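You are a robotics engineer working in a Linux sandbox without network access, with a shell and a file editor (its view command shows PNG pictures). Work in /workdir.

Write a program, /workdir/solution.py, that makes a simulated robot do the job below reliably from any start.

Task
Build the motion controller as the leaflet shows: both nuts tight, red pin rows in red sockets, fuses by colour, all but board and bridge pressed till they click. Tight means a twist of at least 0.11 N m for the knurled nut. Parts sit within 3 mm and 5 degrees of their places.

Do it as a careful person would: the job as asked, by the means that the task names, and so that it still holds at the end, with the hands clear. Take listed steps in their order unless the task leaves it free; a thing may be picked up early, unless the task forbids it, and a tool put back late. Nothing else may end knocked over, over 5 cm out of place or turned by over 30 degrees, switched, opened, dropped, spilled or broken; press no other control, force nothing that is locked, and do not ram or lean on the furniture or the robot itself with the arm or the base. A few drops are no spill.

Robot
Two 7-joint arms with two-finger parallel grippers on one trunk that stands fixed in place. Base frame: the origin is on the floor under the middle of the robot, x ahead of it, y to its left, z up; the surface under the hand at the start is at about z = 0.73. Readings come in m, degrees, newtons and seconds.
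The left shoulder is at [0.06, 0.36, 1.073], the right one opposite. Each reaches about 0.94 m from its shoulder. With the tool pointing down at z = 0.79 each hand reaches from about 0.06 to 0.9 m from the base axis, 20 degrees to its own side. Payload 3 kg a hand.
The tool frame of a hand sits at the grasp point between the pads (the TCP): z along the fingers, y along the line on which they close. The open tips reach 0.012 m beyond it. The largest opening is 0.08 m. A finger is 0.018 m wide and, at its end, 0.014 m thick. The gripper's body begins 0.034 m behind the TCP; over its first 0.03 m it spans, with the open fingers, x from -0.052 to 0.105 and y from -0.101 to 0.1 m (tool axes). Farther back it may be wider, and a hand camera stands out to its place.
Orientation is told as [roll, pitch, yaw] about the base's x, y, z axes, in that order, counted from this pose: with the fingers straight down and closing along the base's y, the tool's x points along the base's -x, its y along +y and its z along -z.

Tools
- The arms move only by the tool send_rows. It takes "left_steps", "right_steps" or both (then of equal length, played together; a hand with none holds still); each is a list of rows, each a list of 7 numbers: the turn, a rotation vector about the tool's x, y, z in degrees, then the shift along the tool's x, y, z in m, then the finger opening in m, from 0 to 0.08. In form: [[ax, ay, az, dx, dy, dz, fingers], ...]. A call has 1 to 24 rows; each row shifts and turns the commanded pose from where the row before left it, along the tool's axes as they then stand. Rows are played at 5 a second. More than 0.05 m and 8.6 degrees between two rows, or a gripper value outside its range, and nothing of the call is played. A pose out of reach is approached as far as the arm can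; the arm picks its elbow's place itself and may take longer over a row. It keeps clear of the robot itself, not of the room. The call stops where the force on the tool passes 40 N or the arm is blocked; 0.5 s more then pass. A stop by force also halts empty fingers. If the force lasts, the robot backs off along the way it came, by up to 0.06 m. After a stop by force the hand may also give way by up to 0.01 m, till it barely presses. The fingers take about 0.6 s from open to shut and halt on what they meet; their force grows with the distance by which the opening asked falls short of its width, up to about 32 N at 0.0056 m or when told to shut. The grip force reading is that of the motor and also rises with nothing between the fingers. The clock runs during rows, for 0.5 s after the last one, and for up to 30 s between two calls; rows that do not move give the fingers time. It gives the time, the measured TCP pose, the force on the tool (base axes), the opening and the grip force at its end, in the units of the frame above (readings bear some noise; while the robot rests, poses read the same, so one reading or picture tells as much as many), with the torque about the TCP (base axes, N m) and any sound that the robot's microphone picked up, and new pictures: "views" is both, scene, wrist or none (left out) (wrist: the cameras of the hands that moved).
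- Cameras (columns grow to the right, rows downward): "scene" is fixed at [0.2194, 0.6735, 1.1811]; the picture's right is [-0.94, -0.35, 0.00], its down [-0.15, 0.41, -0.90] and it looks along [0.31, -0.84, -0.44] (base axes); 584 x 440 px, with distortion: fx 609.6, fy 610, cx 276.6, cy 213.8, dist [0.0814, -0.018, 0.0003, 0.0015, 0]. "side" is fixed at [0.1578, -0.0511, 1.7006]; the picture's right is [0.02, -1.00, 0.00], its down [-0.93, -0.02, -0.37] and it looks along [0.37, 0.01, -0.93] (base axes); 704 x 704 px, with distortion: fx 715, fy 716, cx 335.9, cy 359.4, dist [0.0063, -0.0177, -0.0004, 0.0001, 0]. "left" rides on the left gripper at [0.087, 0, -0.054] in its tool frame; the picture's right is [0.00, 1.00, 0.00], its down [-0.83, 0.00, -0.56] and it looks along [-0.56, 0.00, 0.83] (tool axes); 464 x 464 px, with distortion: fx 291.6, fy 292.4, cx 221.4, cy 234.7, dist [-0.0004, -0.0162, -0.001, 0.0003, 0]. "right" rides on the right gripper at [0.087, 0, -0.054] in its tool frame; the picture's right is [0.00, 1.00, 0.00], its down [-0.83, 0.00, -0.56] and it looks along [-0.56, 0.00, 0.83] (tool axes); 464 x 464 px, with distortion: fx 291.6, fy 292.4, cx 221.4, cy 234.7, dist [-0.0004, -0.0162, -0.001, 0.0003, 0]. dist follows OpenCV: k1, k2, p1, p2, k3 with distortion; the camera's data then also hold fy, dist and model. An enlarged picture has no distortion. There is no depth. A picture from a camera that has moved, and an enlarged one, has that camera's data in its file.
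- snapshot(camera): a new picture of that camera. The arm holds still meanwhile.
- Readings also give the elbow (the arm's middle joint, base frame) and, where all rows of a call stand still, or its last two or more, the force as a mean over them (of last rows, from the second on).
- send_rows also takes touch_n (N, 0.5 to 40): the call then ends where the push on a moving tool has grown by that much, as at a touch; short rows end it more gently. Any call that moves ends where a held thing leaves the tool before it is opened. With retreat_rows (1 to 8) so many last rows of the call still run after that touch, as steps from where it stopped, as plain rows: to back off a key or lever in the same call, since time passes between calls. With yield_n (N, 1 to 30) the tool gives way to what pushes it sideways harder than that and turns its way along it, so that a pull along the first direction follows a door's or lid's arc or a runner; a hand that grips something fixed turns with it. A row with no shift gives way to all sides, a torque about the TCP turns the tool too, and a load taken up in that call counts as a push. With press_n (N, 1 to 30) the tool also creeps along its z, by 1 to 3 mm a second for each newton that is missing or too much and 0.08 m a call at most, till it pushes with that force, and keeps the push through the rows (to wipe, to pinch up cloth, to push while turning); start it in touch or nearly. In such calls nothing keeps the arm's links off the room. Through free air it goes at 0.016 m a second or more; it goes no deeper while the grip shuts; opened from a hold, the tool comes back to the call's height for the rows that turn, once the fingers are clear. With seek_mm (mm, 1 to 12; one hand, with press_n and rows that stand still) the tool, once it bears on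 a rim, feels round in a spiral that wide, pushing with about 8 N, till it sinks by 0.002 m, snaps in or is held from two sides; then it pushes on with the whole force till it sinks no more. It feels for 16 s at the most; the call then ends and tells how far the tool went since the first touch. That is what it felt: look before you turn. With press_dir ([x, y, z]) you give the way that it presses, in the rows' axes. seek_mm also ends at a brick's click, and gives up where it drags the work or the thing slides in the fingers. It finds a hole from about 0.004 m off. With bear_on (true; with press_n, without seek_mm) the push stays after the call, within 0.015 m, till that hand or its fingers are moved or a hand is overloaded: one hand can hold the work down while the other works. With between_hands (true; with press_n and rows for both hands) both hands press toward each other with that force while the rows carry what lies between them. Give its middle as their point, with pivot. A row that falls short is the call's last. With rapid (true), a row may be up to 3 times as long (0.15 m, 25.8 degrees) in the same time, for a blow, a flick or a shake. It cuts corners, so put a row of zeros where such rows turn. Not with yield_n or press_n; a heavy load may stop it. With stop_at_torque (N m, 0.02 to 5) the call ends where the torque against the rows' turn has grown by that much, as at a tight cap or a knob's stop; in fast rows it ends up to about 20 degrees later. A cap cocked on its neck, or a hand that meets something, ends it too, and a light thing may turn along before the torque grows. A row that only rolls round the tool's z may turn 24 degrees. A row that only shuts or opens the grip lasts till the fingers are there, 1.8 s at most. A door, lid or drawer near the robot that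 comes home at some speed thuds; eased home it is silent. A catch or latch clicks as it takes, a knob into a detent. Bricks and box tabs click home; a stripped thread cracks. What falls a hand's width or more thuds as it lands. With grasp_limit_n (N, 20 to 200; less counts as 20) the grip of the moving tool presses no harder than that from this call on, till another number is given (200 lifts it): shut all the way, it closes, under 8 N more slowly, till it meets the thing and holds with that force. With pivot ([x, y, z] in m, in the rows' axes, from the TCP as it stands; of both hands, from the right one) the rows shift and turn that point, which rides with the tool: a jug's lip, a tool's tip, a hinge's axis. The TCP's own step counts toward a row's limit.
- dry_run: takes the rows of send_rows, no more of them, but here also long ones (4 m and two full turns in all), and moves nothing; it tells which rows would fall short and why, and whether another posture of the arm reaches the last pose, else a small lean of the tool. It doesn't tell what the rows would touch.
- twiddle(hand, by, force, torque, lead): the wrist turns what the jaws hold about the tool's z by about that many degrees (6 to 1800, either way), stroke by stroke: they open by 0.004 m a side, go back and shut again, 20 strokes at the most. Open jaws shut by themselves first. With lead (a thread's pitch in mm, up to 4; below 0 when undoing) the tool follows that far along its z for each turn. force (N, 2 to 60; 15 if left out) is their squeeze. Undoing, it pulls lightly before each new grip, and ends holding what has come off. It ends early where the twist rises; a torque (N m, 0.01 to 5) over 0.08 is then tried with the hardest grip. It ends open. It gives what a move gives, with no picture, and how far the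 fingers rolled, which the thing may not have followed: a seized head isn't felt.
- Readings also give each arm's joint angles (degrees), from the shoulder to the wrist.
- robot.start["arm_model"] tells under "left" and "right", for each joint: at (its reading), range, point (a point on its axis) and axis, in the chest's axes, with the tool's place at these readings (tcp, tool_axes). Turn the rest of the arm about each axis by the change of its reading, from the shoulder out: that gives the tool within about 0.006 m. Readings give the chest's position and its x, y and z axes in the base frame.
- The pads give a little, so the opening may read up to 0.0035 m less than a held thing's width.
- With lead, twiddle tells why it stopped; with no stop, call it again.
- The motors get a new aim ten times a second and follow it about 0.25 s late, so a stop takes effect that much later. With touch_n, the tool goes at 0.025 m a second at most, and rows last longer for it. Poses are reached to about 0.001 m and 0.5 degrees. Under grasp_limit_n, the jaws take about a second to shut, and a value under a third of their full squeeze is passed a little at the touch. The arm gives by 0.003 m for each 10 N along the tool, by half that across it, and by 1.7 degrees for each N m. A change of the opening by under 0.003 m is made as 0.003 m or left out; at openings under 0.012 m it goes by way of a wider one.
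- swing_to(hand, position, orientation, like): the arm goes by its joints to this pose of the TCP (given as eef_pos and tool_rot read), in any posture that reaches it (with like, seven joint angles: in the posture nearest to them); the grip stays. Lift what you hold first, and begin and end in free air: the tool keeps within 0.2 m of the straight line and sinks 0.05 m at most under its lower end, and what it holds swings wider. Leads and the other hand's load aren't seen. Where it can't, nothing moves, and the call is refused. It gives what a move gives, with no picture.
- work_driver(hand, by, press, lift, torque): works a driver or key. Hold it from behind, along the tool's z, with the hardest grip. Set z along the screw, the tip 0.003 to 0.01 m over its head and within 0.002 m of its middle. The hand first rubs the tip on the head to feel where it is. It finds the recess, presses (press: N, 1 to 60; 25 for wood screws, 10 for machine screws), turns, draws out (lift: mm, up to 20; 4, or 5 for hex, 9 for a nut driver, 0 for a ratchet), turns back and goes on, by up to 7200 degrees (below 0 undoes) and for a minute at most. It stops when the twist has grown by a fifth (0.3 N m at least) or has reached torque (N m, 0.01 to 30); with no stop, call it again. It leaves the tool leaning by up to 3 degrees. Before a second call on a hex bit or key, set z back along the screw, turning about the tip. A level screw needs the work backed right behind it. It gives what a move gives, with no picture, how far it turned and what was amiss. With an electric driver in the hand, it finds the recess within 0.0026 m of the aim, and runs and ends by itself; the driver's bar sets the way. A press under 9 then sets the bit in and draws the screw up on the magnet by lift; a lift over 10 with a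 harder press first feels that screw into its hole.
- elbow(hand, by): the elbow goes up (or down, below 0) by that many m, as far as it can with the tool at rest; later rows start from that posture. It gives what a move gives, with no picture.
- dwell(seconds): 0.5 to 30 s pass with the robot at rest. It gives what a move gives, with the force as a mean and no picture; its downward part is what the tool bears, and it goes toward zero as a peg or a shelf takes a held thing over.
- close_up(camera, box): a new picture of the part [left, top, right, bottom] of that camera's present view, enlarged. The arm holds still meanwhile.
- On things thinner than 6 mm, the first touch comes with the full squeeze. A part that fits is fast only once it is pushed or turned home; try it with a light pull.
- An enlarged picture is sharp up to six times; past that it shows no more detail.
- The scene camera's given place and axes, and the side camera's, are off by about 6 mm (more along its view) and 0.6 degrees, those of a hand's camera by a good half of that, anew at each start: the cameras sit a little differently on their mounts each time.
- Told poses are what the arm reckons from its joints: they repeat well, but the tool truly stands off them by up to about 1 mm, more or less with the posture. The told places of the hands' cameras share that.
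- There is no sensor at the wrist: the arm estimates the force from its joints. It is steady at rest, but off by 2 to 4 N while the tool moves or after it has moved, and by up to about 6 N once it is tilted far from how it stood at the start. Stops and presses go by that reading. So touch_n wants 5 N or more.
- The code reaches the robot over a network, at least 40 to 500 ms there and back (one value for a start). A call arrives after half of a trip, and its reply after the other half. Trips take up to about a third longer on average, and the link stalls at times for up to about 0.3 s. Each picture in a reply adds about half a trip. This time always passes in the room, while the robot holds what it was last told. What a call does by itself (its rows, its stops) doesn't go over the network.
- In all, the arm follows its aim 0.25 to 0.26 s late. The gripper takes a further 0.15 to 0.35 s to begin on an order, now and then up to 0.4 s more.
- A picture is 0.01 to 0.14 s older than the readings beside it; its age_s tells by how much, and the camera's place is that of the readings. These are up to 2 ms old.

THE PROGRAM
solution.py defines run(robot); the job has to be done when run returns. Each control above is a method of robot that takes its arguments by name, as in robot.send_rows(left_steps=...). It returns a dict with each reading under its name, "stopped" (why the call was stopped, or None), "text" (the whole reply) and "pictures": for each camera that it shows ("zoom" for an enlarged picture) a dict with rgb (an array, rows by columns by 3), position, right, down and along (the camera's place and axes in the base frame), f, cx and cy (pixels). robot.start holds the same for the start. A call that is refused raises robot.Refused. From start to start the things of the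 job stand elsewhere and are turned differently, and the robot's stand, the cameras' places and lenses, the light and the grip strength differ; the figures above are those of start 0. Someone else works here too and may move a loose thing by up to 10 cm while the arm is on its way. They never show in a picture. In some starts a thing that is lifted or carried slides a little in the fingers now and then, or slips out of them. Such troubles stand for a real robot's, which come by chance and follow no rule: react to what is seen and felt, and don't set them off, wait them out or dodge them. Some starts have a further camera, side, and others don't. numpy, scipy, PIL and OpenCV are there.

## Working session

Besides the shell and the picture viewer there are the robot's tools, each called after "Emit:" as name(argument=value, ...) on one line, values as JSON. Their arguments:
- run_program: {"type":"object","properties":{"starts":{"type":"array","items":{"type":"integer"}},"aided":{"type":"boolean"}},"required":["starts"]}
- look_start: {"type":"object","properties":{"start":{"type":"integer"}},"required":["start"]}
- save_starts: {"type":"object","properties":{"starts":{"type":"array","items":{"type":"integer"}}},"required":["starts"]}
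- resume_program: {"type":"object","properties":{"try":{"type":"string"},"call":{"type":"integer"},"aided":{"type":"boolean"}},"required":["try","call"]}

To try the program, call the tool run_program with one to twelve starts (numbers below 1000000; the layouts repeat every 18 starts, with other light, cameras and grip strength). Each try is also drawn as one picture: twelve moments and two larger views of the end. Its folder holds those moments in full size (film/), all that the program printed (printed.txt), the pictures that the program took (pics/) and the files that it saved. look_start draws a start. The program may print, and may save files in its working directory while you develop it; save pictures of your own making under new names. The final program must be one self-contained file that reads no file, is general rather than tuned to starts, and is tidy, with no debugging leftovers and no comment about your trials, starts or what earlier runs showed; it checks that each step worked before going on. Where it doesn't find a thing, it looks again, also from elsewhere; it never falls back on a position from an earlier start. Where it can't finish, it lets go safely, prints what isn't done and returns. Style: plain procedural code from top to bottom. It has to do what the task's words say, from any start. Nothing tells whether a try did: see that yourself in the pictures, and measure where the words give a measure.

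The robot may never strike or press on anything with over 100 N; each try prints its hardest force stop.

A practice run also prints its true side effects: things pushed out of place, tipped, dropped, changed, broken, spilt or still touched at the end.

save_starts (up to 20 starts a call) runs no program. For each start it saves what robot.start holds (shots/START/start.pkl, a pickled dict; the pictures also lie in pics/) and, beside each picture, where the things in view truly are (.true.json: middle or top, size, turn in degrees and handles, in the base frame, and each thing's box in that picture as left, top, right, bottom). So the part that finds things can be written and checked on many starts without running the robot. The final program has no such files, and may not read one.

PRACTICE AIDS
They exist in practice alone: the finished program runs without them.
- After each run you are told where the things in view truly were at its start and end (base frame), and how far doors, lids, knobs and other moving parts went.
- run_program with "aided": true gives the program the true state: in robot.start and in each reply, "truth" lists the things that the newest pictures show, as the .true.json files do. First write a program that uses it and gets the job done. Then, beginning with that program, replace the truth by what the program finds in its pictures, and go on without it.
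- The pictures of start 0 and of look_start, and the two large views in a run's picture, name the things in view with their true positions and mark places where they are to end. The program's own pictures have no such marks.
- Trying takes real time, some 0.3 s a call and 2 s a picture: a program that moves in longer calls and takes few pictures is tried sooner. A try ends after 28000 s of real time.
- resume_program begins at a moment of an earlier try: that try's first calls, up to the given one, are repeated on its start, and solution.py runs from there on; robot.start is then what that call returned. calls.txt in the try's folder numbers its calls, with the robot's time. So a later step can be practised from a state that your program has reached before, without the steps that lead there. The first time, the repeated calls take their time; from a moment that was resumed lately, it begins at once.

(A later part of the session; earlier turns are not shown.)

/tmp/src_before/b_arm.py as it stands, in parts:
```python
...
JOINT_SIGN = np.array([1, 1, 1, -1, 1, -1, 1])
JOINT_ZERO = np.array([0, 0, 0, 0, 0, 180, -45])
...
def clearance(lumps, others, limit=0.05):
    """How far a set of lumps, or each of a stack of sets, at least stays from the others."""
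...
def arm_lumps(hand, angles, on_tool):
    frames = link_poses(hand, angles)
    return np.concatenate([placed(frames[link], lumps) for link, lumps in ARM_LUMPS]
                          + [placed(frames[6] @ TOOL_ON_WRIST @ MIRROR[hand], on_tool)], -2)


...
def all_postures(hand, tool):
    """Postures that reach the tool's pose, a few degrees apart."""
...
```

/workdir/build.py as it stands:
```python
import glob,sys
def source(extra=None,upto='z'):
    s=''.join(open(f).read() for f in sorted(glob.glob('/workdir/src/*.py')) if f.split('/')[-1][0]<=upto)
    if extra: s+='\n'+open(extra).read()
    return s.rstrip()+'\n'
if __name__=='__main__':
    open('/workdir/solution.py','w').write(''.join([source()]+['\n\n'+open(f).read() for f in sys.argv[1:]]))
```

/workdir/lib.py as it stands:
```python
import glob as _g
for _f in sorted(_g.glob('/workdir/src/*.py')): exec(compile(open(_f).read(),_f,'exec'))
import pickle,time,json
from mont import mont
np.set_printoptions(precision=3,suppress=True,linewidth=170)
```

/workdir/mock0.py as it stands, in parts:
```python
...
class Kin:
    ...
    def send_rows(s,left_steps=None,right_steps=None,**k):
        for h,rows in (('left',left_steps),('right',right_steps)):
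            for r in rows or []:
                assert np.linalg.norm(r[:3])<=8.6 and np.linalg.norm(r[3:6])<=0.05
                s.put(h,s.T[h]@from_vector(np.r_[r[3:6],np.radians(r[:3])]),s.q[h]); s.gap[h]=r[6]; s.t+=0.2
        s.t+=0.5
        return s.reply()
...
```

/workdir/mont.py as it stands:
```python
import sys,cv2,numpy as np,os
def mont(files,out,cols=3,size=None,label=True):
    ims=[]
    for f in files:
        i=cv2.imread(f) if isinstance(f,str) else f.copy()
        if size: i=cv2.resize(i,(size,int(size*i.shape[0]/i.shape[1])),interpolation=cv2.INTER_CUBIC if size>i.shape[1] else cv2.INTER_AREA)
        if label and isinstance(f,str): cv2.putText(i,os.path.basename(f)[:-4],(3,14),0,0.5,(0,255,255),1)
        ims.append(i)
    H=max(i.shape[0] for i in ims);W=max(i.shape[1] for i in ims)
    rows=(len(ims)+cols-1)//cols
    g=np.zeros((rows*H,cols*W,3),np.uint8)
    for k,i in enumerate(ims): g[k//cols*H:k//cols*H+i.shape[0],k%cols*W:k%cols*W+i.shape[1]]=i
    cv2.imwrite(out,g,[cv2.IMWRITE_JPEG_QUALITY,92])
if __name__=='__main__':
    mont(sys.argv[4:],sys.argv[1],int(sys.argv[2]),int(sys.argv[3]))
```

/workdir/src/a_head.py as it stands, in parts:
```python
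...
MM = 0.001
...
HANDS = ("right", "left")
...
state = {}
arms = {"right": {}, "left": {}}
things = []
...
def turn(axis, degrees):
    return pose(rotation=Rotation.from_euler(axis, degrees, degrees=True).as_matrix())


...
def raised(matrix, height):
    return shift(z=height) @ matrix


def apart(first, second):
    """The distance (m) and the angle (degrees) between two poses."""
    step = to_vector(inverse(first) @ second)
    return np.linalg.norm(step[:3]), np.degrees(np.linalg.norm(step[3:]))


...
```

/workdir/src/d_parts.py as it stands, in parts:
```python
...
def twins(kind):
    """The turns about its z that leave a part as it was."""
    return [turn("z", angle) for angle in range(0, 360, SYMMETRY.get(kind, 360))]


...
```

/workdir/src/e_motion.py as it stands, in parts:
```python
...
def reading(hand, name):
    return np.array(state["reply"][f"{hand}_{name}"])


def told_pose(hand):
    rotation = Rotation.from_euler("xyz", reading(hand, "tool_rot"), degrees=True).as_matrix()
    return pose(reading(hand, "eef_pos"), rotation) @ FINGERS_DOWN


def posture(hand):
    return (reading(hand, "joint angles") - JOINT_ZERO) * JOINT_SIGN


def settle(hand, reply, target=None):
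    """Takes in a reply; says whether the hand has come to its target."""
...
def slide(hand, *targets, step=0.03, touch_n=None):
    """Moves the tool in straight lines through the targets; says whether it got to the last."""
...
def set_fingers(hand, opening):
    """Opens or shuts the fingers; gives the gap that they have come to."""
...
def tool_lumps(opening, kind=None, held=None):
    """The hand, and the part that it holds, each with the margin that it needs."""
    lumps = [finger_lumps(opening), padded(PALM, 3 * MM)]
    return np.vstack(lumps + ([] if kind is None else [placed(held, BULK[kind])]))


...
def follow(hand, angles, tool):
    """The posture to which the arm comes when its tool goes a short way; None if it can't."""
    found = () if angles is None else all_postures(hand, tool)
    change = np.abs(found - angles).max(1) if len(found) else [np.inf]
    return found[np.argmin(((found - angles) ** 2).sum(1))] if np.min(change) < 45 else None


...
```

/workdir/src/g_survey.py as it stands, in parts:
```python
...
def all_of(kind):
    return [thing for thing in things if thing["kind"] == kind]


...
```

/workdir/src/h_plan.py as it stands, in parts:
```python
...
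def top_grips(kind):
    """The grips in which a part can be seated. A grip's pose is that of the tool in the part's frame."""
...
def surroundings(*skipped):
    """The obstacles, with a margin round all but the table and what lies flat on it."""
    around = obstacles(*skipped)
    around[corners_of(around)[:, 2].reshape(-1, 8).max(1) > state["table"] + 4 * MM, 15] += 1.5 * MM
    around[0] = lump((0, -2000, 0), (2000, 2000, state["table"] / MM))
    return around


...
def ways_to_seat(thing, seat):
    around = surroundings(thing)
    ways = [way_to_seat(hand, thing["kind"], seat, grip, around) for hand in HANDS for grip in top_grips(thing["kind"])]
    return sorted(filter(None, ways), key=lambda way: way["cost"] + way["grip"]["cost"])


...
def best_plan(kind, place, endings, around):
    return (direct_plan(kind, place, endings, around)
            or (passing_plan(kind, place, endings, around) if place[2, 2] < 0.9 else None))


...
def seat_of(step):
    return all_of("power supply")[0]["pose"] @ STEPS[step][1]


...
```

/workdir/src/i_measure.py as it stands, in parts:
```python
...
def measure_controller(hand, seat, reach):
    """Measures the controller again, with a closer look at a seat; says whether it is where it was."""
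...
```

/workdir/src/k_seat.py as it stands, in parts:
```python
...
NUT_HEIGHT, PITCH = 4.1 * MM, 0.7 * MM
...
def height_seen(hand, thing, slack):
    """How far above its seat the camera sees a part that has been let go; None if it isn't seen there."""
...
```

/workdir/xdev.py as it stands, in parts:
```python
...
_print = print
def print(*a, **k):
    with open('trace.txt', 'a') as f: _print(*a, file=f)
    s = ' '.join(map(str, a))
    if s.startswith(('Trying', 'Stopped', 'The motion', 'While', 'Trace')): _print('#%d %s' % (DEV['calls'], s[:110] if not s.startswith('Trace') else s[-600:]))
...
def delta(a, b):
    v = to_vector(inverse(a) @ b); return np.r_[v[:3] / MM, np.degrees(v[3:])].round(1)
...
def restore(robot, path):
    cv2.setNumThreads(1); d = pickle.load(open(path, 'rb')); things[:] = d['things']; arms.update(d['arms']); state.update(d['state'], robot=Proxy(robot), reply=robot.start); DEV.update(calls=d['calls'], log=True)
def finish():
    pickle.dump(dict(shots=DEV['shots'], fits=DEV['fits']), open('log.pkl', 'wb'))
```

View /workdir/v/a.jpg

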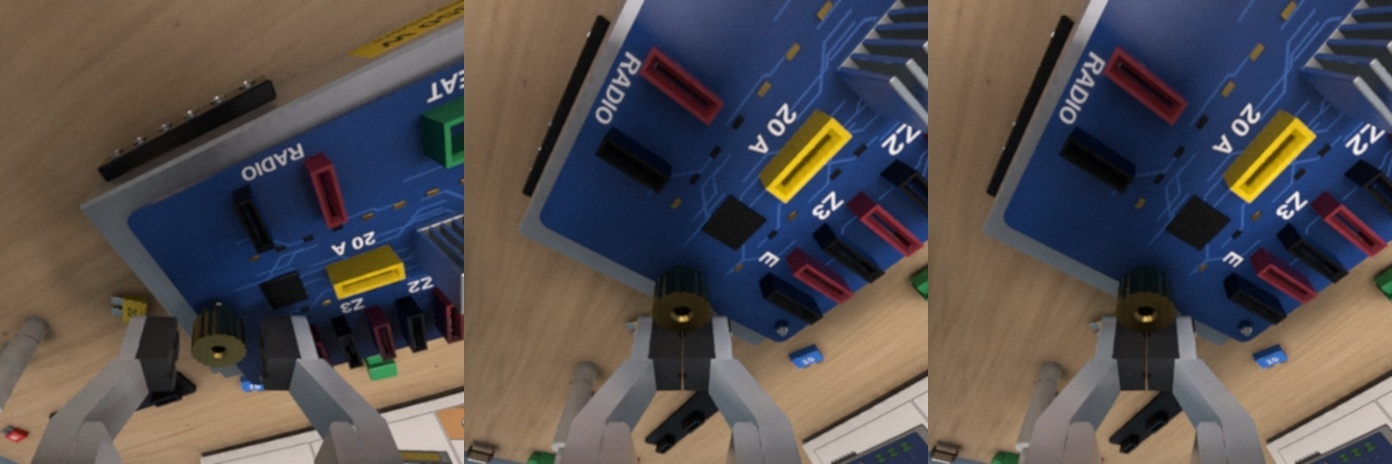

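```bash
cd /workdir; cat > e5.py <<'E'
def show(tag, hand='right'):
    r = state['reply']; t = told_pose(hand)
    _print(tag, 't=%.0f' % r['time_s'], 'p', ((t[:3, 3] - P0) / MM).round(1), 'F', reading(hand, 'force'), 'T', reading(hand, 'wrist_torque')[2], 'gap %.1f' % (reading(hand, 'finger_gap') / MM), 'q', posture(hand).round(0), (r.get('stopped') or '')[:60], r.get('heard', ''))
def run(robot):
    global P0
    restore(robot, '/workdir/runs/023_start5/cp_2.pkl')
    hand = 'right'; P0 = told_pose(hand)[:3, 3]; arm = arms[hand]
    arm['at'] = told_pose(hand) @ arm['bias']; arm['opening'] = 0.026
    nut = [t for t in all_of('nut') if not t['seated']][0]; nut['pose'] = seat_of(2)
    measure_controller(hand, seat_of(2), 0.004)
    base = all_of('power supply')[0]['pose'].copy()
    twin = min(twins('nut'), key=lambda t: apart(seat_of(2) @ t @ top_grips('nut')[0]['pose'], arm['at'])[1])
    grip = raised(twin @ top_grips('nut')[0]['pose'], NUT_HEIGHT)
    show('start')
    for k in range(14):
        tool = seat_of(2) @ grip
        slide(hand, tool)
        roll = lambda n, s, o: [[0, 0, s * 24.0, 0, 0, 0, o]] * n
        rows = roll(4, -1, 0.024) + roll(1, 0, 0.024) + roll(1, 0, 0) + roll(8, 1, 0) + roll(1, 0, 0) + roll(1, 0, 0.024) + roll(4, -1, 0.024)
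        arm['opening'] = 0.024
        settle(hand, robot.send_rows(right_steps=rows), tool)
        show('stroke')
        nut['pose'] = seat_of(2)
        ok = measure_controller(hand, seat_of(2), 0.004); nut['pose'] = seat_of(2)
        h = height_seen(hand, nut, (0.3, 0.3, 3, 0.2, 0.2, 0.1))
        _print('   ', ok, delta(base, all_of('power supply')[0]['pose']), None if h is None else round(h / MM, 2))
    finish()
E
python3 build.py xdev.py e5.py
```

```text
(no output)
```

Emit:
resume_program(try="023_start5", call=169)

```text
start 5: the program ran to its end; ended at 533 s after 57 calls; force stops 0; side effects: none; picture: runs/025_start5/film.png
truly, at the start (base frame, m): power supply middle [0.458, -0.113, 0.755], turned -94.0 degrees; control board middle [0.508, 0.188, 0.742], turned 26.0 degrees; fan bridge middle [0.316, -0.052, 0.736], turned -97.0 degrees; stepper driver middle [0.509, 0.049, 0.737], turned 94.0 degrees; stepper driver middle [0.352, 0.116, 0.737], turned 30.0 degrees; stepper driver middle [0.281, 0.106, 0.737], turned -175.0 degrees; stepper driver middle [0.393, 0.035, 0.737], turned -45.0 degrees; stepper driver middle [0.605, 0.038, 0.737], turned 113.0 degrees; stepper driver middle [0.601, -0.046, 0.737], turned 122.0 degrees; radio module middle [0.404, -0.498, 0.738], turned 178.0 degrees; ten amp fuse middle [0.539, -0.46, 0.733], turned 101.0 degrees; fifteen amp fuse middle [0.574, -0.235, 0.733], turned -114.0 degrees; twenty amp fuse middle [0.465, -0.26, 0.733], turned 137.0 degrees; terminal block middle [0.301, -0.217, 0.736], turned -148.0 degrees; terminal block middle [0.583, -0.149, 0.736], turned 83.0 degrees; terminal block middle [0.46, -0.491, 0.736], turned 86.0 degrees
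truly, at the end (base frame, m): power supply middle [0.461, -0.114, 0.755], turned -94.0 degrees; control board middle [0.464, -0.114, 0.782], turned -94.0 degrees; fan bridge middle [0.316, -0.052, 0.736], turned -97.0 degrees; stepper driver middle [0.509, 0.049, 0.737], turned 94.0 degrees; stepper driver middle [0.352, 0.116, 0.737], turned 30.0 degrees; stepper driver middle [0.281, 0.106, 0.737], turned -175.0 degrees; stepper driver middle [0.393, 0.035, 0.737], turned -45.0 degrees; stepper driver middle [0.605, 0.038, 0.737], turned 113.0 degrees; stepper driver middle [0.601, -0.046, 0.737], turned 122.0 degrees; radio module middle [0.404, -0.498, 0.738], turned 178.0 degrees; ten amp fuse middle [0.539, -0.46, 0.733], turned 101.0 degrees; fifteen amp fuse middle [0.574, -0.235, 0.733], turned -114.0 degrees; twenty amp fuse middle [0.465, -0.26, 0.733], turned 137.0 degrees; terminal block middle [0.301, -0.217, 0.736], turned -148.0 degrees; terminal block middle [0.583, -0.149, 0.736], turned 83.0 degrees; terminal block middle [0.46, -0.491, 0.736], turned 86.0 degrees
start t=417 p [0. 0. 0.] F [ 0.  -0.6  1.7] T 0.01 gap 26.2 q [  16.   16.    6. -150.   -6.  166.    2.]  
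stroke t=425 p [ 0.8 -0.9  2.2] F [-1.   0.9  0.2] T -0.19 gap 24.1 q [  15.   16.    7. -150.   -7.  166.    2.]  
    True [ 0.5  0.  -0.1 -0.   0.1  0. ] 4.26
stroke t=433 p [ 0.5 -0.9  2.1] F [-0.3 -0.1  1.5] T -0.11 gap 23.8 q [  16.   16.    6. -150.   -6.  166.    1.]  
    True [ 0.2  0.  -0.  -0.   0.1  0. ] 3.77
stroke t=441 p [ 0.1 -0.6  2.1] F [-1.   1.1  0.2] T -0.27 gap 24.1 q [  14.   16.    7. -150.   -8.  166.    2.]  
    True [ 0.2  0.1  0.  -0.1  0.1  0.1] 3.43
stroke t=450 p [ 1.  -0.3  1.5] F [ 0.4 -0.2  1.1] T -0.15 gap 23.8 q [  14.   16.    7. -150.   -6.  166.    0.]  
    True [ 0.3  0.3  0.2 -0.1  0.2  0.2] 2.92
stroke t=458 p [ 0.4 -0.9  2. ] F [-0.9 -0.3  0.6] T -0.15 gap 23.8 q [  14.   16.    7. -150.   -8.  166.    3.]  
    True [ 0.4  0.3  0.2 -0.1  0.2  0.2] 2.71
stroke t=466 p [ 0.6 -1.4  2. ] F [ 0.1 -0.7  1.1] T -0.15 gap 23.8 q [  15.   16.    6. -150.   -6.  166.    1.]  
    True [ 0.6  0.3  0.2 -0.1  0.2  0.3] 2.34
stroke t=474 p [ 1.6 -1.2  1.8] F [-0.7  0.7 -0.3] T -0.23 gap 23.4 q [  14.   16.    8. -150.   -7.  165.    2.]  
    True [ 0.7  0.7  0.2 -0.1  0.2  0.5] 1.95
stroke t=482 p [ 1.3 -1.5  2.1] F [-1.   0.6  0.8] T -0.06 gap 23.8 q [  14.   16.    7. -150.   -6.  166.    0.]  
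    True [ 0.9  0.8  0.2 -0.1  0.2  0.5] 1.57
stroke t=490 p [ 2.  -2.5  2.2] F [ 0.6 -1.   0.4] T -0.11 gap 23.8 q [  16.   16.    6. -150.   -6.  166.    0.]  
    True [ 0.9  0.9  0.2 -0.1  0.2  0.5] 1.13
stroke t=499 p [ 2.3 -1.1  2.2] F [-0.1  1.   2.2] T -0.09 gap 23.8 q [  15.   16.    7. -150.   -7.  166.    1.]  
    True [ 0.9  1.1  0.3 -0.1  0.2  0.5] 0.79
stroke t=507 p [ 1.7 -1.3  2. ] F [1.  1.4 1.2] T -0.16 gap 23.8 q [  16.   16.    6. -150.   -6.  166.    1.]  
    True [ 0.9  0.8  0.1 -0.1  0.2  0.7] 0.56
stroke t=515 p [ 2.6 -1.8  2.3] F [ 0.3 -0.6  0.5] T -0.06 gap 23.8 q [  13.   16.    8. -150.   -6.  165.    0.]  
    True [ 1.1  1.   0.3 -0.1  0.2  0.7] 0.36
stroke t=523 p [ 2.4 -2.3  2.1] F [-1.3  1.  -0.2] T -0.15 gap 24.1 q [  15.   16.    6. -150.   -6.  166.    0.]  
    True [ 1.1  1.1  0.3 -0.1  0.2  0.7] 0.27
stroke t=531 p [ 2.4 -1.6  2. ] F [-2.8  0.   0. ] T -0.13 gap 23.8 q [  14.   16.    7. -150.   -8.  166.    1.]  
    True [ 1.   1.   0.2 -0.1  0.2  0.7] 0.37
```

```bash
cd /workdir; cat > e6.py <<'E'
def run(robot):
    restore(robot, '/workdir/runs/023_start5/cp_2.pkl')
    hand = 'right'
    def T(n=16):
        v = []; y = []
        for k in range(n):
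            state['reply'] = robot.send_rows(right_steps=[[0, 0, 0, 0, 0, 0, OP[0]]])
            v.append(reading(hand, 'wrist_torque')[2]); y.append(reading(hand, 'tool_rot')[2])
        v = np.array(v)
        return 'T %.3f sd %.3f first4 %.3f yaw %.2f' % (v.mean(), v.std(), v[:4].mean(), np.mean(y))
    OP = [0.024]
    def go(a, o, n=1):
        OP[0] = o; state['reply'] = robot.send_rows(right_steps=[[0, 0, a, 0, 0, 0, o]] * n)
    for k in range(3):
        go(-24, 0.024, 2); go(0, 0); _print('closed', T(8))
        go(12, 0, 4); _print('twisted', T())
        go(0, 0.024); _print('open', T())
    for tq in (0.12, 0.15, 0.18):
        r = robot.twiddle(hand=hand, by=40, force=60, torque=tq); state['reply'] = r
        _print(tq, r['stopped'], r.get('fingers rolled'), r.get('strokes'), r['time_s'], reading(hand, 'tool_rot'))
E
python3 build.py xdev.py e6.py; tail -1 runs/025_start5/calls.txt
```

```text
226 532.4 s close_up
```

Emit:
resume_program(try="025_start5", call=226)

```text
start 5: the program ran to its end; ended at 704 s after 135 calls; force stops 0; side effects: none; picture: runs/026_start5/film.png
truly, at the start (base frame, m): power supply middle [0.458, -0.113, 0.755], turned -94.0 degrees; control board middle [0.508, 0.188, 0.742], turned 26.0 degrees; fan bridge middle [0.316, -0.052, 0.736], turned -97.0 degrees; stepper driver middle [0.509, 0.049, 0.737], turned 94.0 degrees; stepper driver middle [0.352, 0.116, 0.737], turned 30.0 degrees; stepper driver middle [0.281, 0.106, 0.737], turned -175.0 degrees; stepper driver middle [0.393, 0.035, 0.737], turned -45.0 degrees; stepper driver middle [0.605, 0.038, 0.737], turned 113.0 degrees; stepper driver middle [0.601, -0.046, 0.737], turned 122.0 degrees; radio module middle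 [0.404, -0.498, 0.738], turned 178.0 degrees; ten amp fuse middle [0.539, -0.46, 0.733], turned 101.0 degrees; fifteen amp fuse middle [0.574, -0.235, 0.733], turned -114.0 degrees; twenty amp fuse middle [0.465, -0.26, 0.733], turned 137.0 degrees; terminal block middle [0.301, -0.217, 0.736], turned -148.0 degrees; terminal block middle [0.583, -0.149, 0.736], turned 83.0 degrees; terminal block middle [0.46, -0.491, 0.736], turned 86.0 degrees
truly, at the end (base frame, m): power supply middle [0.461, -0.114, 0.755], turned -94.0 degrees; control board middle [0.464, -0.114, 0.782], turned -94.0 degrees; fan bridge middle [0.316, -0.052, 0.736], turned -97.0 degrees; stepper driver middle [0.509, 0.049, 0.737], turned 94.0 degrees; stepper driver middle [0.352, 0.116, 0.737], turned 30.0 degrees; stepper driver middle [0.281, 0.106, 0.737], turned -175.0 degrees; stepper driver middle [0.393, 0.035, 0.737], turned -45.0 degrees; stepper driver middle [0.605, 0.038, 0.737], turned 113.0 degrees; stepper driver middle [0.601, -0.046, 0.737], turned 122.0 degrees; radio module middle [0.404, -0.498, 0.738], turned 178.0 degrees; fifteen amp fuse middle [0.574, -0.235, 0.733], turned -114.0 degrees; twenty amp fuse middle [0.465, -0.26, 0.733], turned 137.0 degrees; terminal block middle [0.301, -0.217, 0.736], turned -148.0 degrees; terminal block middle [0.583, -0.149, 0.736], turned 83.0 degrees; terminal block middle [0.46, -0.491, 0.736], turned 86.0 degrees; knurled nut middle [0.466, -0.033, 0.779], turned 62.0 degrees
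closed T -0.175 sd 0.019 first4 -0.178 yaw 119.20
twisted T -0.117 sd 0.047 first4 -0.145 yaw 71.30
open T -0.141 sd 0.007 first4 -0.135 yaw 71.30
closed T -0.073 sd 0.016 first4 -0.068 yaw 119.50
twisted T -0.198 sd 0.039 first4 -0.227 yaw 71.22
open T -0.251 sd 0.006 first4 -0.253 yaw 71.30
closed T -0.126 sd 0.014 first4 -0.130 yaw 119.20
twisted T -0.082 sd 0.038 first4 -0.077 yaw 71.04
open T -0.139 sd 0.007 first4 -0.140 yaw 71.10
0.12 the twist at the wrist rose to the torque asked for 1.0 2 682.1 [ 0.2 -0.2 68.7]
0.15 None 40.0 1 688.7 [ 0.3  0.  29.1]
0.18 None 40.0 2 704.1 [ 0.2  0.  -9.8]
```

```bash
cd /workdir; cat > e6.py <<'E'
def run(robot):
    restore(robot, '/workdir/runs/023_start5/cp_2.pkl')
    hand = 'right'; arm = arms[hand]
    arm['at'] = told_pose(hand) @ arm['bias']; arm['opening'] = 0.024
    nut = [t for t in all_of('nut') if not t['seated']][0]; nut['pose'] = seat_of(2)
    measure_controller(hand, seat_of(2), 0.004)
    twin = min([turn('z', 90), turn('z', -90)], key=lambda t: apart(seat_of(2) @ t @ top_grips('nut')[0]['pose'], arm['at'])[1])
    for depth in (4.1, 0, -2):
        tool = seat_of(2) @ raised(turn('z', 30) @ twin @ top_grips('nut')[0]['pose'], depth * MM)
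        for tq in (0.13, 0.15, 0.17, 0.2):
            slide(hand, raised(tool, (4.1 - depth) * MM)); slide(hand, tool); t0 = state['reply']['time_s']
            r = robot.twiddle(hand=hand, by=25, force=60, torque=tq); settle(hand, r); arm['opening'] = float(reading(hand, 'finger_gap'))
            _print(depth, tq, (r['stopped'] or '')[:30], r.get('fingers rolled'), r.get('strokes'), round(r['time_s'] - t0), posture(hand)[6])
    tool = seat_of(2) @ raised(turn('z', 30) @ twin @ top_grips('nut')[0]['pose'], 4.1 * MM)
    slide(hand, tool); set_fingers(hand, 0); _print(reading(hand, 'grasp_force'), reading(hand, 'force'))
    for k in range(7):
        settle(hand, robot.send_rows(right_steps=[[0, 0, 0, 0, 0, 0.0015, 0]] + [[0] * 7] * 2))
        _print('%.1f' % ((arm['at'] - tool)[2, 3] / MM), reading(hand, 'force'))
E
python3 build.py xdev.py e6.py
```

```text
(no output)
```

Emit:
resume_program(try="025_start5", call=226)

```text
start 5: the program ran to its end; ended at 731 s after 46 calls; force stops 0; side effects: ctl nut1 is still touched; picture: runs/027_start5/film.png
truly, at the start (base frame, m): power supply middle [0.458, -0.113, 0.755], turned -94.0 degrees; control board middle [0.508, 0.188, 0.742], turned 26.0 degrees; fan bridge middle [0.316, -0.052, 0.736], turned -97.0 degrees; stepper driver middle [0.509, 0.049, 0.737], turned 94.0 degrees; stepper driver middle [0.352, 0.116, 0.737], turned 30.0 degrees; stepper driver middle [0.281, 0.106, 0.737], turned -175.0 degrees; stepper driver middle [0.393, 0.035, 0.737], turned -45.0 degrees; stepper driver middle [0.605, 0.038, 0.737], turned 113.0 degrees; stepper driver middle [0.601, -0.046, 0.737], turned 122.0 degrees; radio module middle [0.404, -0.498, 0.738], turned 178.0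 degrees; ten amp fuse middle [0.539, -0.46, 0.733], turned 101.0 degrees; fifteen amp fuse middle [0.574, -0.235, 0.733], turned -114.0 degrees; twenty amp fuse middle [0.465, -0.26, 0.733], turned 137.0 degrees; terminal block middle [0.301, -0.217, 0.736], turned -148.0 degrees; terminal block middle [0.583, -0.149, 0.736], turned 83.0 degrees; terminal block middle [0.46, -0.491, 0.736], turned 86.0 degrees
truly, at the end (base frame, m): power supply middle [0.461, -0.114, 0.755], turned -94.0 degrees; control board middle [0.464, -0.114, 0.782], turned -94.0 degrees; fan bridge middle [0.316, -0.052, 0.736], turned -97.0 degrees; stepper driver middle [0.509, 0.049, 0.737], turned 94.0 degrees; stepper driver middle [0.352, 0.116, 0.737], turned 30.0 degrees; stepper driver middle [0.281, 0.106, 0.737], turned -175.0 degrees; stepper driver middle [0.393, 0.035, 0.737], turned -45.0 degrees; stepper driver middle [0.605, 0.038, 0.737], turned 113.0 degrees; stepper driver middle [0.601, -0.046, 0.737], turned 122.0 degrees; radio module middle [0.404, -0.498, 0.738], turned 178.0 degrees; fifteen amp fuse middle [0.574, -0.235, 0.733], turned -114.0 degrees; twenty amp fuse middle [0.465, -0.26, 0.733], turned 137.0 degrees; terminal block middle [0.301, -0.217, 0.736], turned -148.0 degrees; terminal block middle [0.583, -0.149, 0.736], turned 83.0 degrees; terminal block middle [0.46, -0.491, 0.736], turned 86.0 degrees; knurled nut middle [0.465, -0.033, 0.779], turned 63.0 degrees
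4.1 0.13 the twist at the wrist rose to 14.0 2 14 54.9
4.1 0.15 the twist at the wrist rose to 14.0 2 14 54.1
4.1 0.17  25.0 1 6 62.6
4.1 0.2 the twist at the wrist rose to 15.0 2 14 57.7
0 0.13 the twist at the wrist rose to 14.0 2 13 53.9
0 0.15 the twist at the wrist rose to 1.0 2 12 42.3
0 0.17 the twist at the wrist rose to 14.0 2 14 55.7
0 0.2  25.0 2 14 64.7
-2 0.13 the twist at the wrist rose to 13.0 2 13 55.7
-2 0.15 the twist at the wrist rose to 14.0 2 14 55.7
-2 0.17  25.0 2 15 69.4
-2 0.2 the twist at the wrist rose to 9.0 2 13 57.7
26.0 [-2.7 -0.1  0.3]
-0.1 [-3.1 -1.   3.4]
-0.1 [-4.8 -1.7  8.8]
-0.1 [-5.5 -2.3 11.6]
-0.6 [-6.  -2.4 15.5]
-2.0 [-5.5 -2.5 16.3]
-2.4 [-4.5 -1.9 18.3]
-2.4 [-5.7 -2.2 22.3]
```

```bash
cd /workdir; f() { grep -v "stops so far': '[0-9]*, the hardest at [0-9]* N'}" runs/023_start$1/trace.txt | grep -v "twist \|height_seen \|measure_loose\|find_controller right\|find_controller left" | cut -c1-170; }; f 0 | sed -n 1,95p
```

```text
CHECKPOINT -2 call 34 time 22.3
#34 t=22 cpu=19 find_controller 
CHECKPOINT -1 call 38 time 45.0
#38 t=45 cpu=25 measure_anew yellow fuse at [0.6636, -0.3261, 0.7323] up 0.03
  #42 measure_anew right [-0.1  0.2 -0.5 -3.  -0.2  0.1] 0.10
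  #42 measure_anew right [   7.1   -0.6   19.3 -171.     1.8   32.2] 0.06
  #42 measure_anew right [  5.6   6.2   7.7 -69.6 -71.5  65.8] 0.27
  #42 measure_anew right [   1.9   11.2   10.    14.8  121.6 -118.2] 0.11
  #42 measure_anew right [ -0.8  10.5   2.9 -87.5   0.7   0.5] 0.99
CHECKPOINT 0 call 42 time 54.9
#42 t=55 cpu=35 pick board at [0.6027, 0.0926, 0.7301] up 1.00 right cost 0.3 w 15.9
  #51 closed gap 15.6 grip 31.7
  #53 measure_held right [ 0.6  0.1 -0.7 -0.3  0.1 -0.2] 0.91
#53 t=78 cpu=36 enter 0 board right
  #56 measure_held right [-0.  0. -0.  0.  0.  0.] 0.90
  #57 measure_controller right [-0.6  0.2 -0.5 -0.  -0.  -0.1] 0.98
  #60 send_rows STOPPED: stopped in row 8 (right hand): the force on the tool changed by as much as was asked
  #60 height 0.9 off [-0.  0.] F [ 0.1 -0.1 -0.7] gap 15.6
  #60 height 0.9 off [-0.  0.] F [ 0.1 -0.1 -0.7] gap 15.6
  height seen 0.5
CHECKPOINT 1 call 63 time 90.7
#63 t=91 cpu=38 pick nut at [0.4937, -0.3067, 0.73] up 1.00 right cost 0.1 w 17.8
  #70 closed gap 16.7 grip 32.4
  #71 send_rows STOPPED: stopped in row 6 (right hand): the held thing left the tool
#71 TROUBLE in pick: the nut has left the hand
Trying again: the nut has left the hand.
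#72 t=101 cpu=38 find_again nut at [0.4935, -0.3063, 0.73] up 1.00
#81 t=108 cpu=38 measure_anew nut at [0.4935, -0.3063, 0.73] up 1.00
  #85 measure_anew right [ 0.4 -0.5  0.1 -2.3 -1.7 -0.8] 0.32
  #85 measure_anew right [  3.6   6.9   7.5  49.2 -78.9  48.6] 0.84
  #85 measure_anew right [ -2.3   4.5  14.1  41.2 142.8 -48.3] 0.36
  #85 measure_anew right [  4.5  -3.4   1.8 -19.8 -39.8   0. ] 0.34
  #85 measure_anew right [ -3.6  -6.6   7.3 -43.3  73.9  55.9] 0.33
#85 t=114 cpu=40 pick nut at [0.4929, -0.3075, 0.731] up 1.00 right cost 0.2 w 17.8
  #92 closed gap 16.7 grip 31.7
  #94 measure_held right [ 0.   0.2 -0.6 -0.8  0.2  0. ] 0.89
#94 t=125 cpu=40 enter 1 nut right
  #96 measure_held right [-0.1  0.3 -0.1  0.5  0.3 -0. ] 0.89
  #97 measure_controller right [ 0.2  0.6  0.9  0.  -0.1  0.1] 0.85
  #99 measure_held right [-0.1  0.2 -0.2  0.   0.1 -0. ] 0.85
  #101 measure_controller right [-0.  -0.2  0.1 -0.   0.   0. ] 0.75
  #103 send_rows STOPPED: stopped in row 6 (right hand): the force on the tool passed its limit at 40 N (the readings are from after the stop)
  #103 height 4.6 off [-1.4 -0.4] F [ 1.6 -0.2  0.9] gap 16.5
  #103 height 4.6 off [-1.4 -0.4] F [ 1.6 -0.2  0.9] gap 16.5
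#104 t=136 cpu=41 tighten 
  #106 {'stops so far': '1, the hardest at 40 N', 'fingers rolled': 1110.0, 'strokes': 7}
  #108 measure_controller right [ 0.6 -0.7  0.5  0.1 -0.  -0. ] 0.67
  height seen 1.89
  #111 {'stops so far': '1, the hardest at 40 N', 'fingers rolled': 1060.0, 'strokes': 7}
  #113 measure_controller right [-1.2  1.  -0.1  0.1 -0.  -0.2] 0.65
  height seen -0.1
CHECKPOINT 2 call 356 time 1229.2
#356 t=1229 cpu=44 pick nut at [0.5536, -0.2984, 0.73] up 1.00 right cost 0.0 w 17.8
#356 TROUBLE in pick: the right arm has no free way
Trying again: the right arm has no free way.
#356 t=1229 cpu=45 pick nut at [0.5536, -0.2984, 0.73] up 1.00 right cost 0.1 w 17.8
#356 TROUBLE in pick: the right arm has no free way
Trying again: the right arm has no free way.
#356 t=1229 cpu=46 pick nut at [0.5536, -0.2984, 0.73] up 1.00 right cost 0.2 w 17.8
#356 TROUBLE in pick: the right arm has no free way
Trying again: the right arm has no free way.
#356 t=1229 cpu=47 pick nut at [0.5536, -0.2984, 0.73] up 1.00 right cost 0.3 w 17.8
#356 TROUBLE in pick: the right arm has no free way
Trying again: the right arm has no free way.
#356 t=1229 cpu=48 pick nut at [0.5536, -0.2984, 0.73] up 1.00 right cost 0.3 w 17.8
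#356 TROUBLE in pick: the right arm has no free way
Trying again: the right arm has no free way.
#356 t=1229 cpu=49 pick nut at [0.5536, -0.2984, 0.73] up 1.00 right cost 0.5 w 17.8
#356 TROUBLE in pick: the right arm has no free way
Stopped: the right arm has no free way.
While clearing the hands: the right arm has no free way.
```

```bash
cd /workdir; f() { grep -v "stops so far': '[0-9]*, the hardest at [0-9]* N'}" runs/023_start$1/trace.txt | grep -v "twist \|height_seen \|measure_loose\|find_controller right\|find_controller left" | cut -c1-190; }; f 5 | sed -n '/CHECKPOINT 14 /,$p' | head -70; echo ======; f 3 | sed -n '/CHECKPOINT 8 /,$p' | head -90
```

```text
CHECKPOINT 14 call 931 time 1709.7
#931 t=1710 cpu=133 relocate block at [0.4582, -0.4936, 0.7365] up 0.00
#931 t=1710 cpu=138 pick block at [0.4582, -0.4936, 0.7365] up 0.00 right cost 3.1 w 23.0
  #938 closed gap 22.4 grip 25.5
  #940 measure_held right [ 0.1  0.3 -0.2 -0.1  0.1 -1.9] 0.61
#940 t=1727 cpu=138 put_down [0.44, 0.123, 0.736]
  #945 measure_held right [ 0.4  0.2 -0.  -0.1 -0.   0.7] 0.58
  #947 send_rows STOPPED: stopped in row 9 (right hand): the force on the tool changed by as much as was asked
#949 t=1748 cpu=140 pick block at [0.4396, 0.1226, 0.7365] up 0.00 left cost 1.0 w 17.0
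  #957 closed gap 16.1 grip 26.2
  #959 measure_held left [ 0.   0.5 -0.2 -0.4  0.1 -0. ] 0.94
#959 t=1765 cpu=140 pass_over left
  #961 measure_held left [ 0.   0.1 -0.2  0.1  0.1  0. ] 1.00
  #964 pass_over right [ 0.5 -0.   1.   0.2  0.2  0.1] 0.81
  #966 pass_over right [ 0.2 -0.   0.2 -0.1 -0.1  0.1] 0.82
  #968 closed gap 12.3 grip 26.0
  #972 measure_held right [ 0.4  0.1 -0.2 -0.1 -0.5  0.3] 0.80
#972 t=1787 cpu=141 enter 14 block right
  #974 measure_held right [ 0.2  0.   0.2  0.3  0.1 -0.2] 0.84
  #975 measure_controller right [ 0.1  2.1 -0.  -0.   0.1  0.3] 0.76
  #977 measure_held right [ 0.1  0.   0.1  0.   0.1 -0.1] 0.86
  #979 measure_controller right [-0.1 -0.1  0.2  0.   0.1 -0. ] 0.74
  #981 send_rows STOPPED: stopped in row 7 (right hand): the force on the tool changed by as much as was asked
  #981 height 1.7 off [ 0.2 -0.2] F [-0.6  0.6  1.8] gap 12.3
  #981 height 1.7 off [ 0.2 -0.2] F [-0.6  0.6  1.8] gap 12.3
  #981 height 1.7 off [ 0.2 -0.2] F [-0.6  0.6  1.8] gap 12.3
  #982 height 1.4 off [ 0.3 -0.3] F [-2.6 -5.4 15.5] gap 12.3
CHECKPOINT 15 call 985 time 1807.5
#985 t=1808 cpu=143 relocate radio at [0.4064, -0.5016, 0.736] up 1.00
#985 t=1808 cpu=144 pick radio at [0.4064, -0.5016, 0.736] up 1.00 right cost 5.3 w 23.4
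#985 TROUBLE in pick: the right arm has no free way
#985 TROUBLE in relocate: the right arm has no free way
Trying again: the right arm has no free way.
#985 t=1808 cpu=144 relocate radio at [0.4064, -0.5016, 0.736] up 1.00
#985 t=1808 cpu=146 pick radio at [0.4064, -0.5016, 0.736] up 1.00 right cost 8.3 w 23.4
#985 TROUBLE in pick: the right arm has no free way
#985 TROUBLE in relocate: the right arm has no free way
Trying again: the right arm has no free way.
#985 t=1808 cpu=146 relocate radio at [0.4064, -0.5016, 0.736] up 1.00
#985 t=1808 cpu=148 pick radio at [0.4064, -0.5016, 0.736] up 1.00 right cost 11.3 w 23.4
#985 TROUBLE in pick: the right arm has no free way
#985 TROUBLE in relocate: the right arm has no free way
Trying again: the right arm has no free way.
#985 t=1808 cpu=148 relocate radio at [0.4064, -0.5016, 0.736] up 1.00
#985 t=1808 cpu=150 pick radio at [0.4064, -0.5016, 0.736] up 1.00 right cost 14.3 w 23.4
#985 TROUBLE in pick: the right arm has no free way
#985 TROUBLE in relocate: the right arm has no free way
Trying again: the right arm has no free way.
#985 t=1808 cpu=150 relocate radio at [0.4064, -0.5016, 0.736] up 1.00
#985 t=1808 cpu=152 pick radio at [0.4064, -0.5016, 0.736] up 1.00 right cost 17.3 w 23.4
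#985 TROUBLE in pick: the right arm has no free way
#985 TROUBLE in relocate: the right arm has no free way
Trying again: the right arm has no free way.
#985 t=1808 cpu=152 relocate radio at [0.4064, -0.5016, 0.736] up 1.00
#985 t=1808 cpu=154 pick radio at [0.4064, -0.5016, 0.736] up 1.00 right cost 20.3 w 23.4
#985 TROUBLE in pick: the right arm has no free way
#985 TROUBLE in relocate: the right arm has no free way
Stopped: the right arm has no free way.
======
CHECKPOINT 8 call 578 time 1521.3
#578 t=1521 cpu=75 pick driver at [0.4456, 0.1888, 0.7386] up -0.22 left cost 0.7 w 20.4
  #585 closed gap 19.6 grip 37.6
  #587 measure_held left [ 0.3 -0.   0.3  0.5  0.1  0.8] 0.89
#587 t=1532 cpu=76 pass_over left
  #589 measure_held left [ 0.  -0.  -0.   0.1  0.1  0. ] 0.79
  #593 pass_over right [-0.3 -2.9  0.5 -0.  -0.1 -0. ] 0.89
  #595 pass_over right [-0.1  0.2  0.   0.1  0.2 -0.2] 0.74
  #597 closed gap 14.0 grip 37.7
  #601 measure_held right [-0.8 -0.1 -0.1 -0.3 -0.6  0.4] 0.87
#601 t=1556 cpu=76 enter 8 driver right
  #603 measure_held right [-0.2  0.   0.1  0.   0.6  0.1] 0.88
  #604 measure_controller right [ 0.3 -0.2 -0.1 -0.   0.1  0. ] 0.85
  #606 measure_held right [-0.1  0.   0.  -0.   0.2 -0. ] 0.92
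  #608 measure_controller right [-0.3  0.4  0.   0.1 -0.1 -0. ] 0.77
  #610 send_rows STOPPED: stopped in row 5 (right hand): the force on the tool changed by as much as was asked
  #610 height 0.9 off [0.  0.2] F [1.1 0.5 1.5] gap 14.0
  #610 height 0.9 off [0.  0.2] F [1.1 0.5 1.5] gap 14.0
  #610 height 0.9 off [0.  0.2] F [1.1 0.5 1.5] gap 14.0
  #611 height 0.6 off [0.2 0.4] F [-4.  -2.  13.6] gap 14.0
  #612 {'heard': 'snap'}
CHECKPOINT 9 call 614 time 1573.4
#614 t=1573 cpu=79 pick red fuse at [0.6804, -0.4499, 0.7324] up 0.03 right cost 4.4 w 18.4
  #616 swing_to STOPPED: stopped (right hand): the force on the tool passed its limit at 40 N (the readings are from after the stop)
#616 TROUBLE in pick: the right arm was stopped on its way: stopped (right hand): the force on the tool passed its limit at 40 N (the readings are from after the stop); the commanded pose is
Trying again: the right arm was stopped on its way: stopped (right hand): the force on the tool passed its limit at 40 N (the readings are from after the stop); the commanded pose is now the
#616 t=1577 cpu=80 pick red fuse at [0.6804, -0.4499, 0.7324] up 0.03 right cost 7.4 w 18.4
  #622 send_rows STOPPED: stopped in row 2 (right hand): the force on the tool changed by as much as was asked
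#625 TROUBLE in pick: the fingers missed the red fuse
Trying again: the fingers missed the red fuse.
#625 t=1588 cpu=80 find_again red fuse at [0.6803, -0.4492, 0.7326] up 0.03
#625 TROUBLE in find_again: no hand can look at that place
Trying again: no hand can look at that place.
#625 t=1588 cpu=80 find_again red fuse at [0.6803, -0.4492, 0.7326] up 0.03
#625 TROUBLE in find_again: no hand can look at that place
Trying again: no hand can look at that place.
#625 t=1588 cpu=80 find_again red fuse at [0.6803, -0.4492, 0.7326] up 0.03
#625 TROUBLE in find_again: no hand can look at that place
Trying again: no hand can look at that place.
#625 t=1588 cpu=80 find_again red fuse at [0.6803, -0.4492, 0.7326] up 0.03
#625 TROUBLE in find_again: no hand can look at that place
Stopped: no hand can look at that place.
```

```bash
cd /workdir; export OMP_NUM_THREADS=1; grep -n "^61[3-9] \|^62[0-5] " runs/023_start3/calls.txt; python3 lg.py 023_start3 -619 -621 2>&1 | tail -1; python3 - <<'E'
import cv2,numpy as np,glob
a=cv2.imread('v/a.jpg'); f=sorted(glob.glob('runs/023_start3/film/*'))[-1]; b=cv2.imread(f); c=cv2.imread('runs/023_start3/pics/000_scene.png')
r=lambda x: cv2.resize(x,(int(x.shape[1]*464/x.shape[0]),464))
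top=a; bot=np.hstack([r(b),r(c)]); W=max(top.shape[1],bot.shape[1]); p=lambda x: np.pad(x,((0,0),(0,W-x.shape[1]),(0,0)))
cv2.imwrite('v/a.jpg',np.vstack([p(top),p(bot)]))
E
```

```text
613:613 1572.1 s send_rows
614:614 1573.4 s send_rows
615:615 1575.4 s send_rows
616:616 1577.2 s swing_to
617:617 1579.1 s swing_to
618:618 1580.4 s send_rows
619:619 1580.5 s close_up
620:620 1582.0 s send_rows
621:621 1582.2 s close_up
622:622 1583.5 s send_rows
623:623 1584.8 s send_rows
624:624 1586.0 s send_rows
625:625 1587.5 s send_rows
```

View /workdir/v/a.jpg

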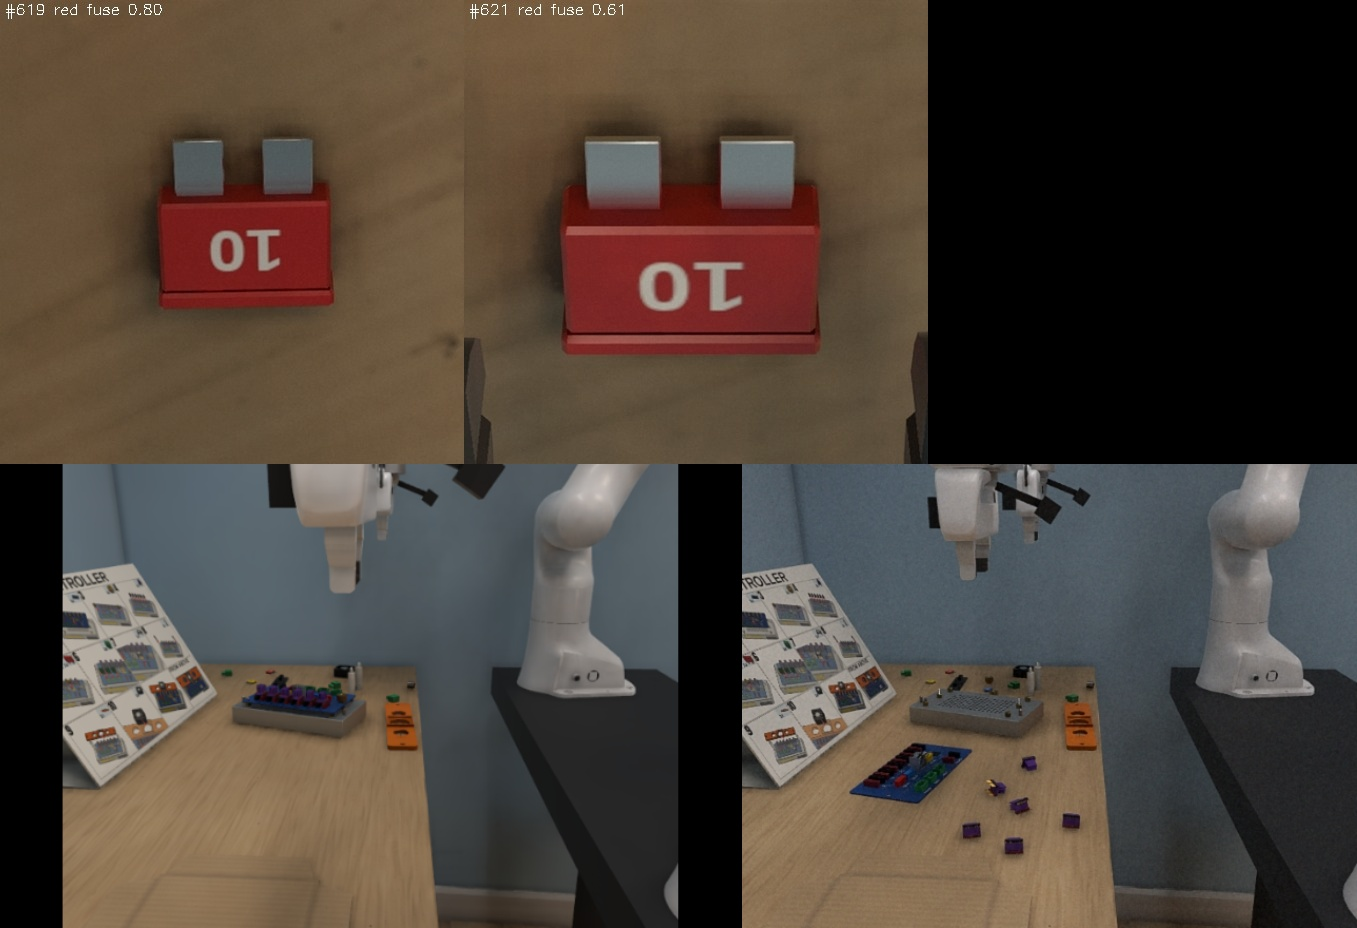

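```bash
cd /workdir; export OMP_NUM_THREADS=1; cat > off.py <<'E'
from lib import *
import sys
np.set_printoptions(precision=3, suppress=True, linewidth=170)
def load(run, step):
    d = pickle.load(open(glob.glob(f'/workdir/runs/{run}*/cp_{step}.pkl')[0], 'rb'))
    things[:] = d['things']; arms.update(d['arms']); state.update(d['state'])
    if 'reply' in d: state['reply'] = d['reply']; return
    state['reply'] = {}
    for h in HANDS:
        P = all_postures(h, arms[h]['at']); q = min(P, key=strain)
        state['reply'][h + '_joint angles'] = q * JOINT_SIGN + JOINT_ZERO; state['reply'][h + '_finger_gap'] = arms[h]['opening']
import glob
E
cat > a_.py <<'E'
from off import *
load('023_start3', 9)
print(state['wall'][0], posture('right'), posture('left'))
t = all_of('red fuse')[0]
plan = best_plan('red fuse', t['pose'], ways_to_seat(t, seat_of(9)), surroundings(t))
w = plan['pick']; print(w['hand'], w['angles'], w['start'])
for name, tool in (('start', w['start']), ('pick', t['pose'] @ w['grip']['pose'])):
    q = follow('right', w['angles'], tool)
    L = arm_lumps('right', q, tool_lumps(0.026))
    print(name, q, (clearance(L[:, None], state['wall'], 0.3) / MM).round(0), (clearance(L[:, None], state['leaflets'], 0.3) / MM).round(0))
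print(state['leaflets'][::6, :2].T)
E
python3 a_.py
```

```text
[ 0.5  -0.69  1.    1.    0.    0.    0.    1.    0.    0.    0.    1.    1.    0.14  1.    0.  ] [  23.75    31.996   -1.542 -113.431    0.978  145.965   83.921] [  -6.424  -31.942    0.08  -153.056    0.05   121.114   38.619]
right [  -2.525   31.512   -5.448 -112.984    3.789  146.182   63.49 ] [[-0.876  0.481  0.031  0.674]
 [ 0.48   0.877 -0.017 -0.447]
 [-0.035 -0.    -0.999  0.832]
 [ 0.     0.     0.     1.   ]]
start [  -2.525   31.512   -5.448 -112.984    3.789  146.182   63.49 ] [115.  55. 122.  57.  87. 154. 175.  69.  57.  60.  21. 110. 117. 119.  74.  68.  64.   5.   3.  61. 115. 124.] [300. 300. 300. 300. 300. 300. 279. 238. 221. 203. 259. 175. 174. 173. 215. 228. 233. 118. 120. 196. 225. 230.]
pick [  -3.164   43.135   -4.639 -109.036    5.477  153.825   62.351] [115.  55. 119.  54.  85. 152. 175.  69.  55.  58.  20. 109. 116. 117.  73.  67.  63.   4.   2.  60. 113. 123.] [300. 300. 300. 300. 300. 300. 233. 196. 191. 174. 234. 159. 153. 152. 200. 209. 213.  94.  94. 176. 193. 197.]
[[ 1.22   1.22   1.22   1.154  1.152  1.152  1.152  1.008  0.888  0.892  0.896  0.936  0.936  0.908  0.91   1.146  1.146  1.15   1.15   0.866  0.94   0.956  0.998
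   1.04 ]
 [-0.7   -0.64  -0.58  -0.52  -0.46  -0.4   -0.34  -0.28  -0.22  -0.16  -0.1   -0.04   0.02   0.08   0.14   0.2    0.26   0.32   0.38   0.44   0.5    0.56   0.62
   0.68 ]]
```

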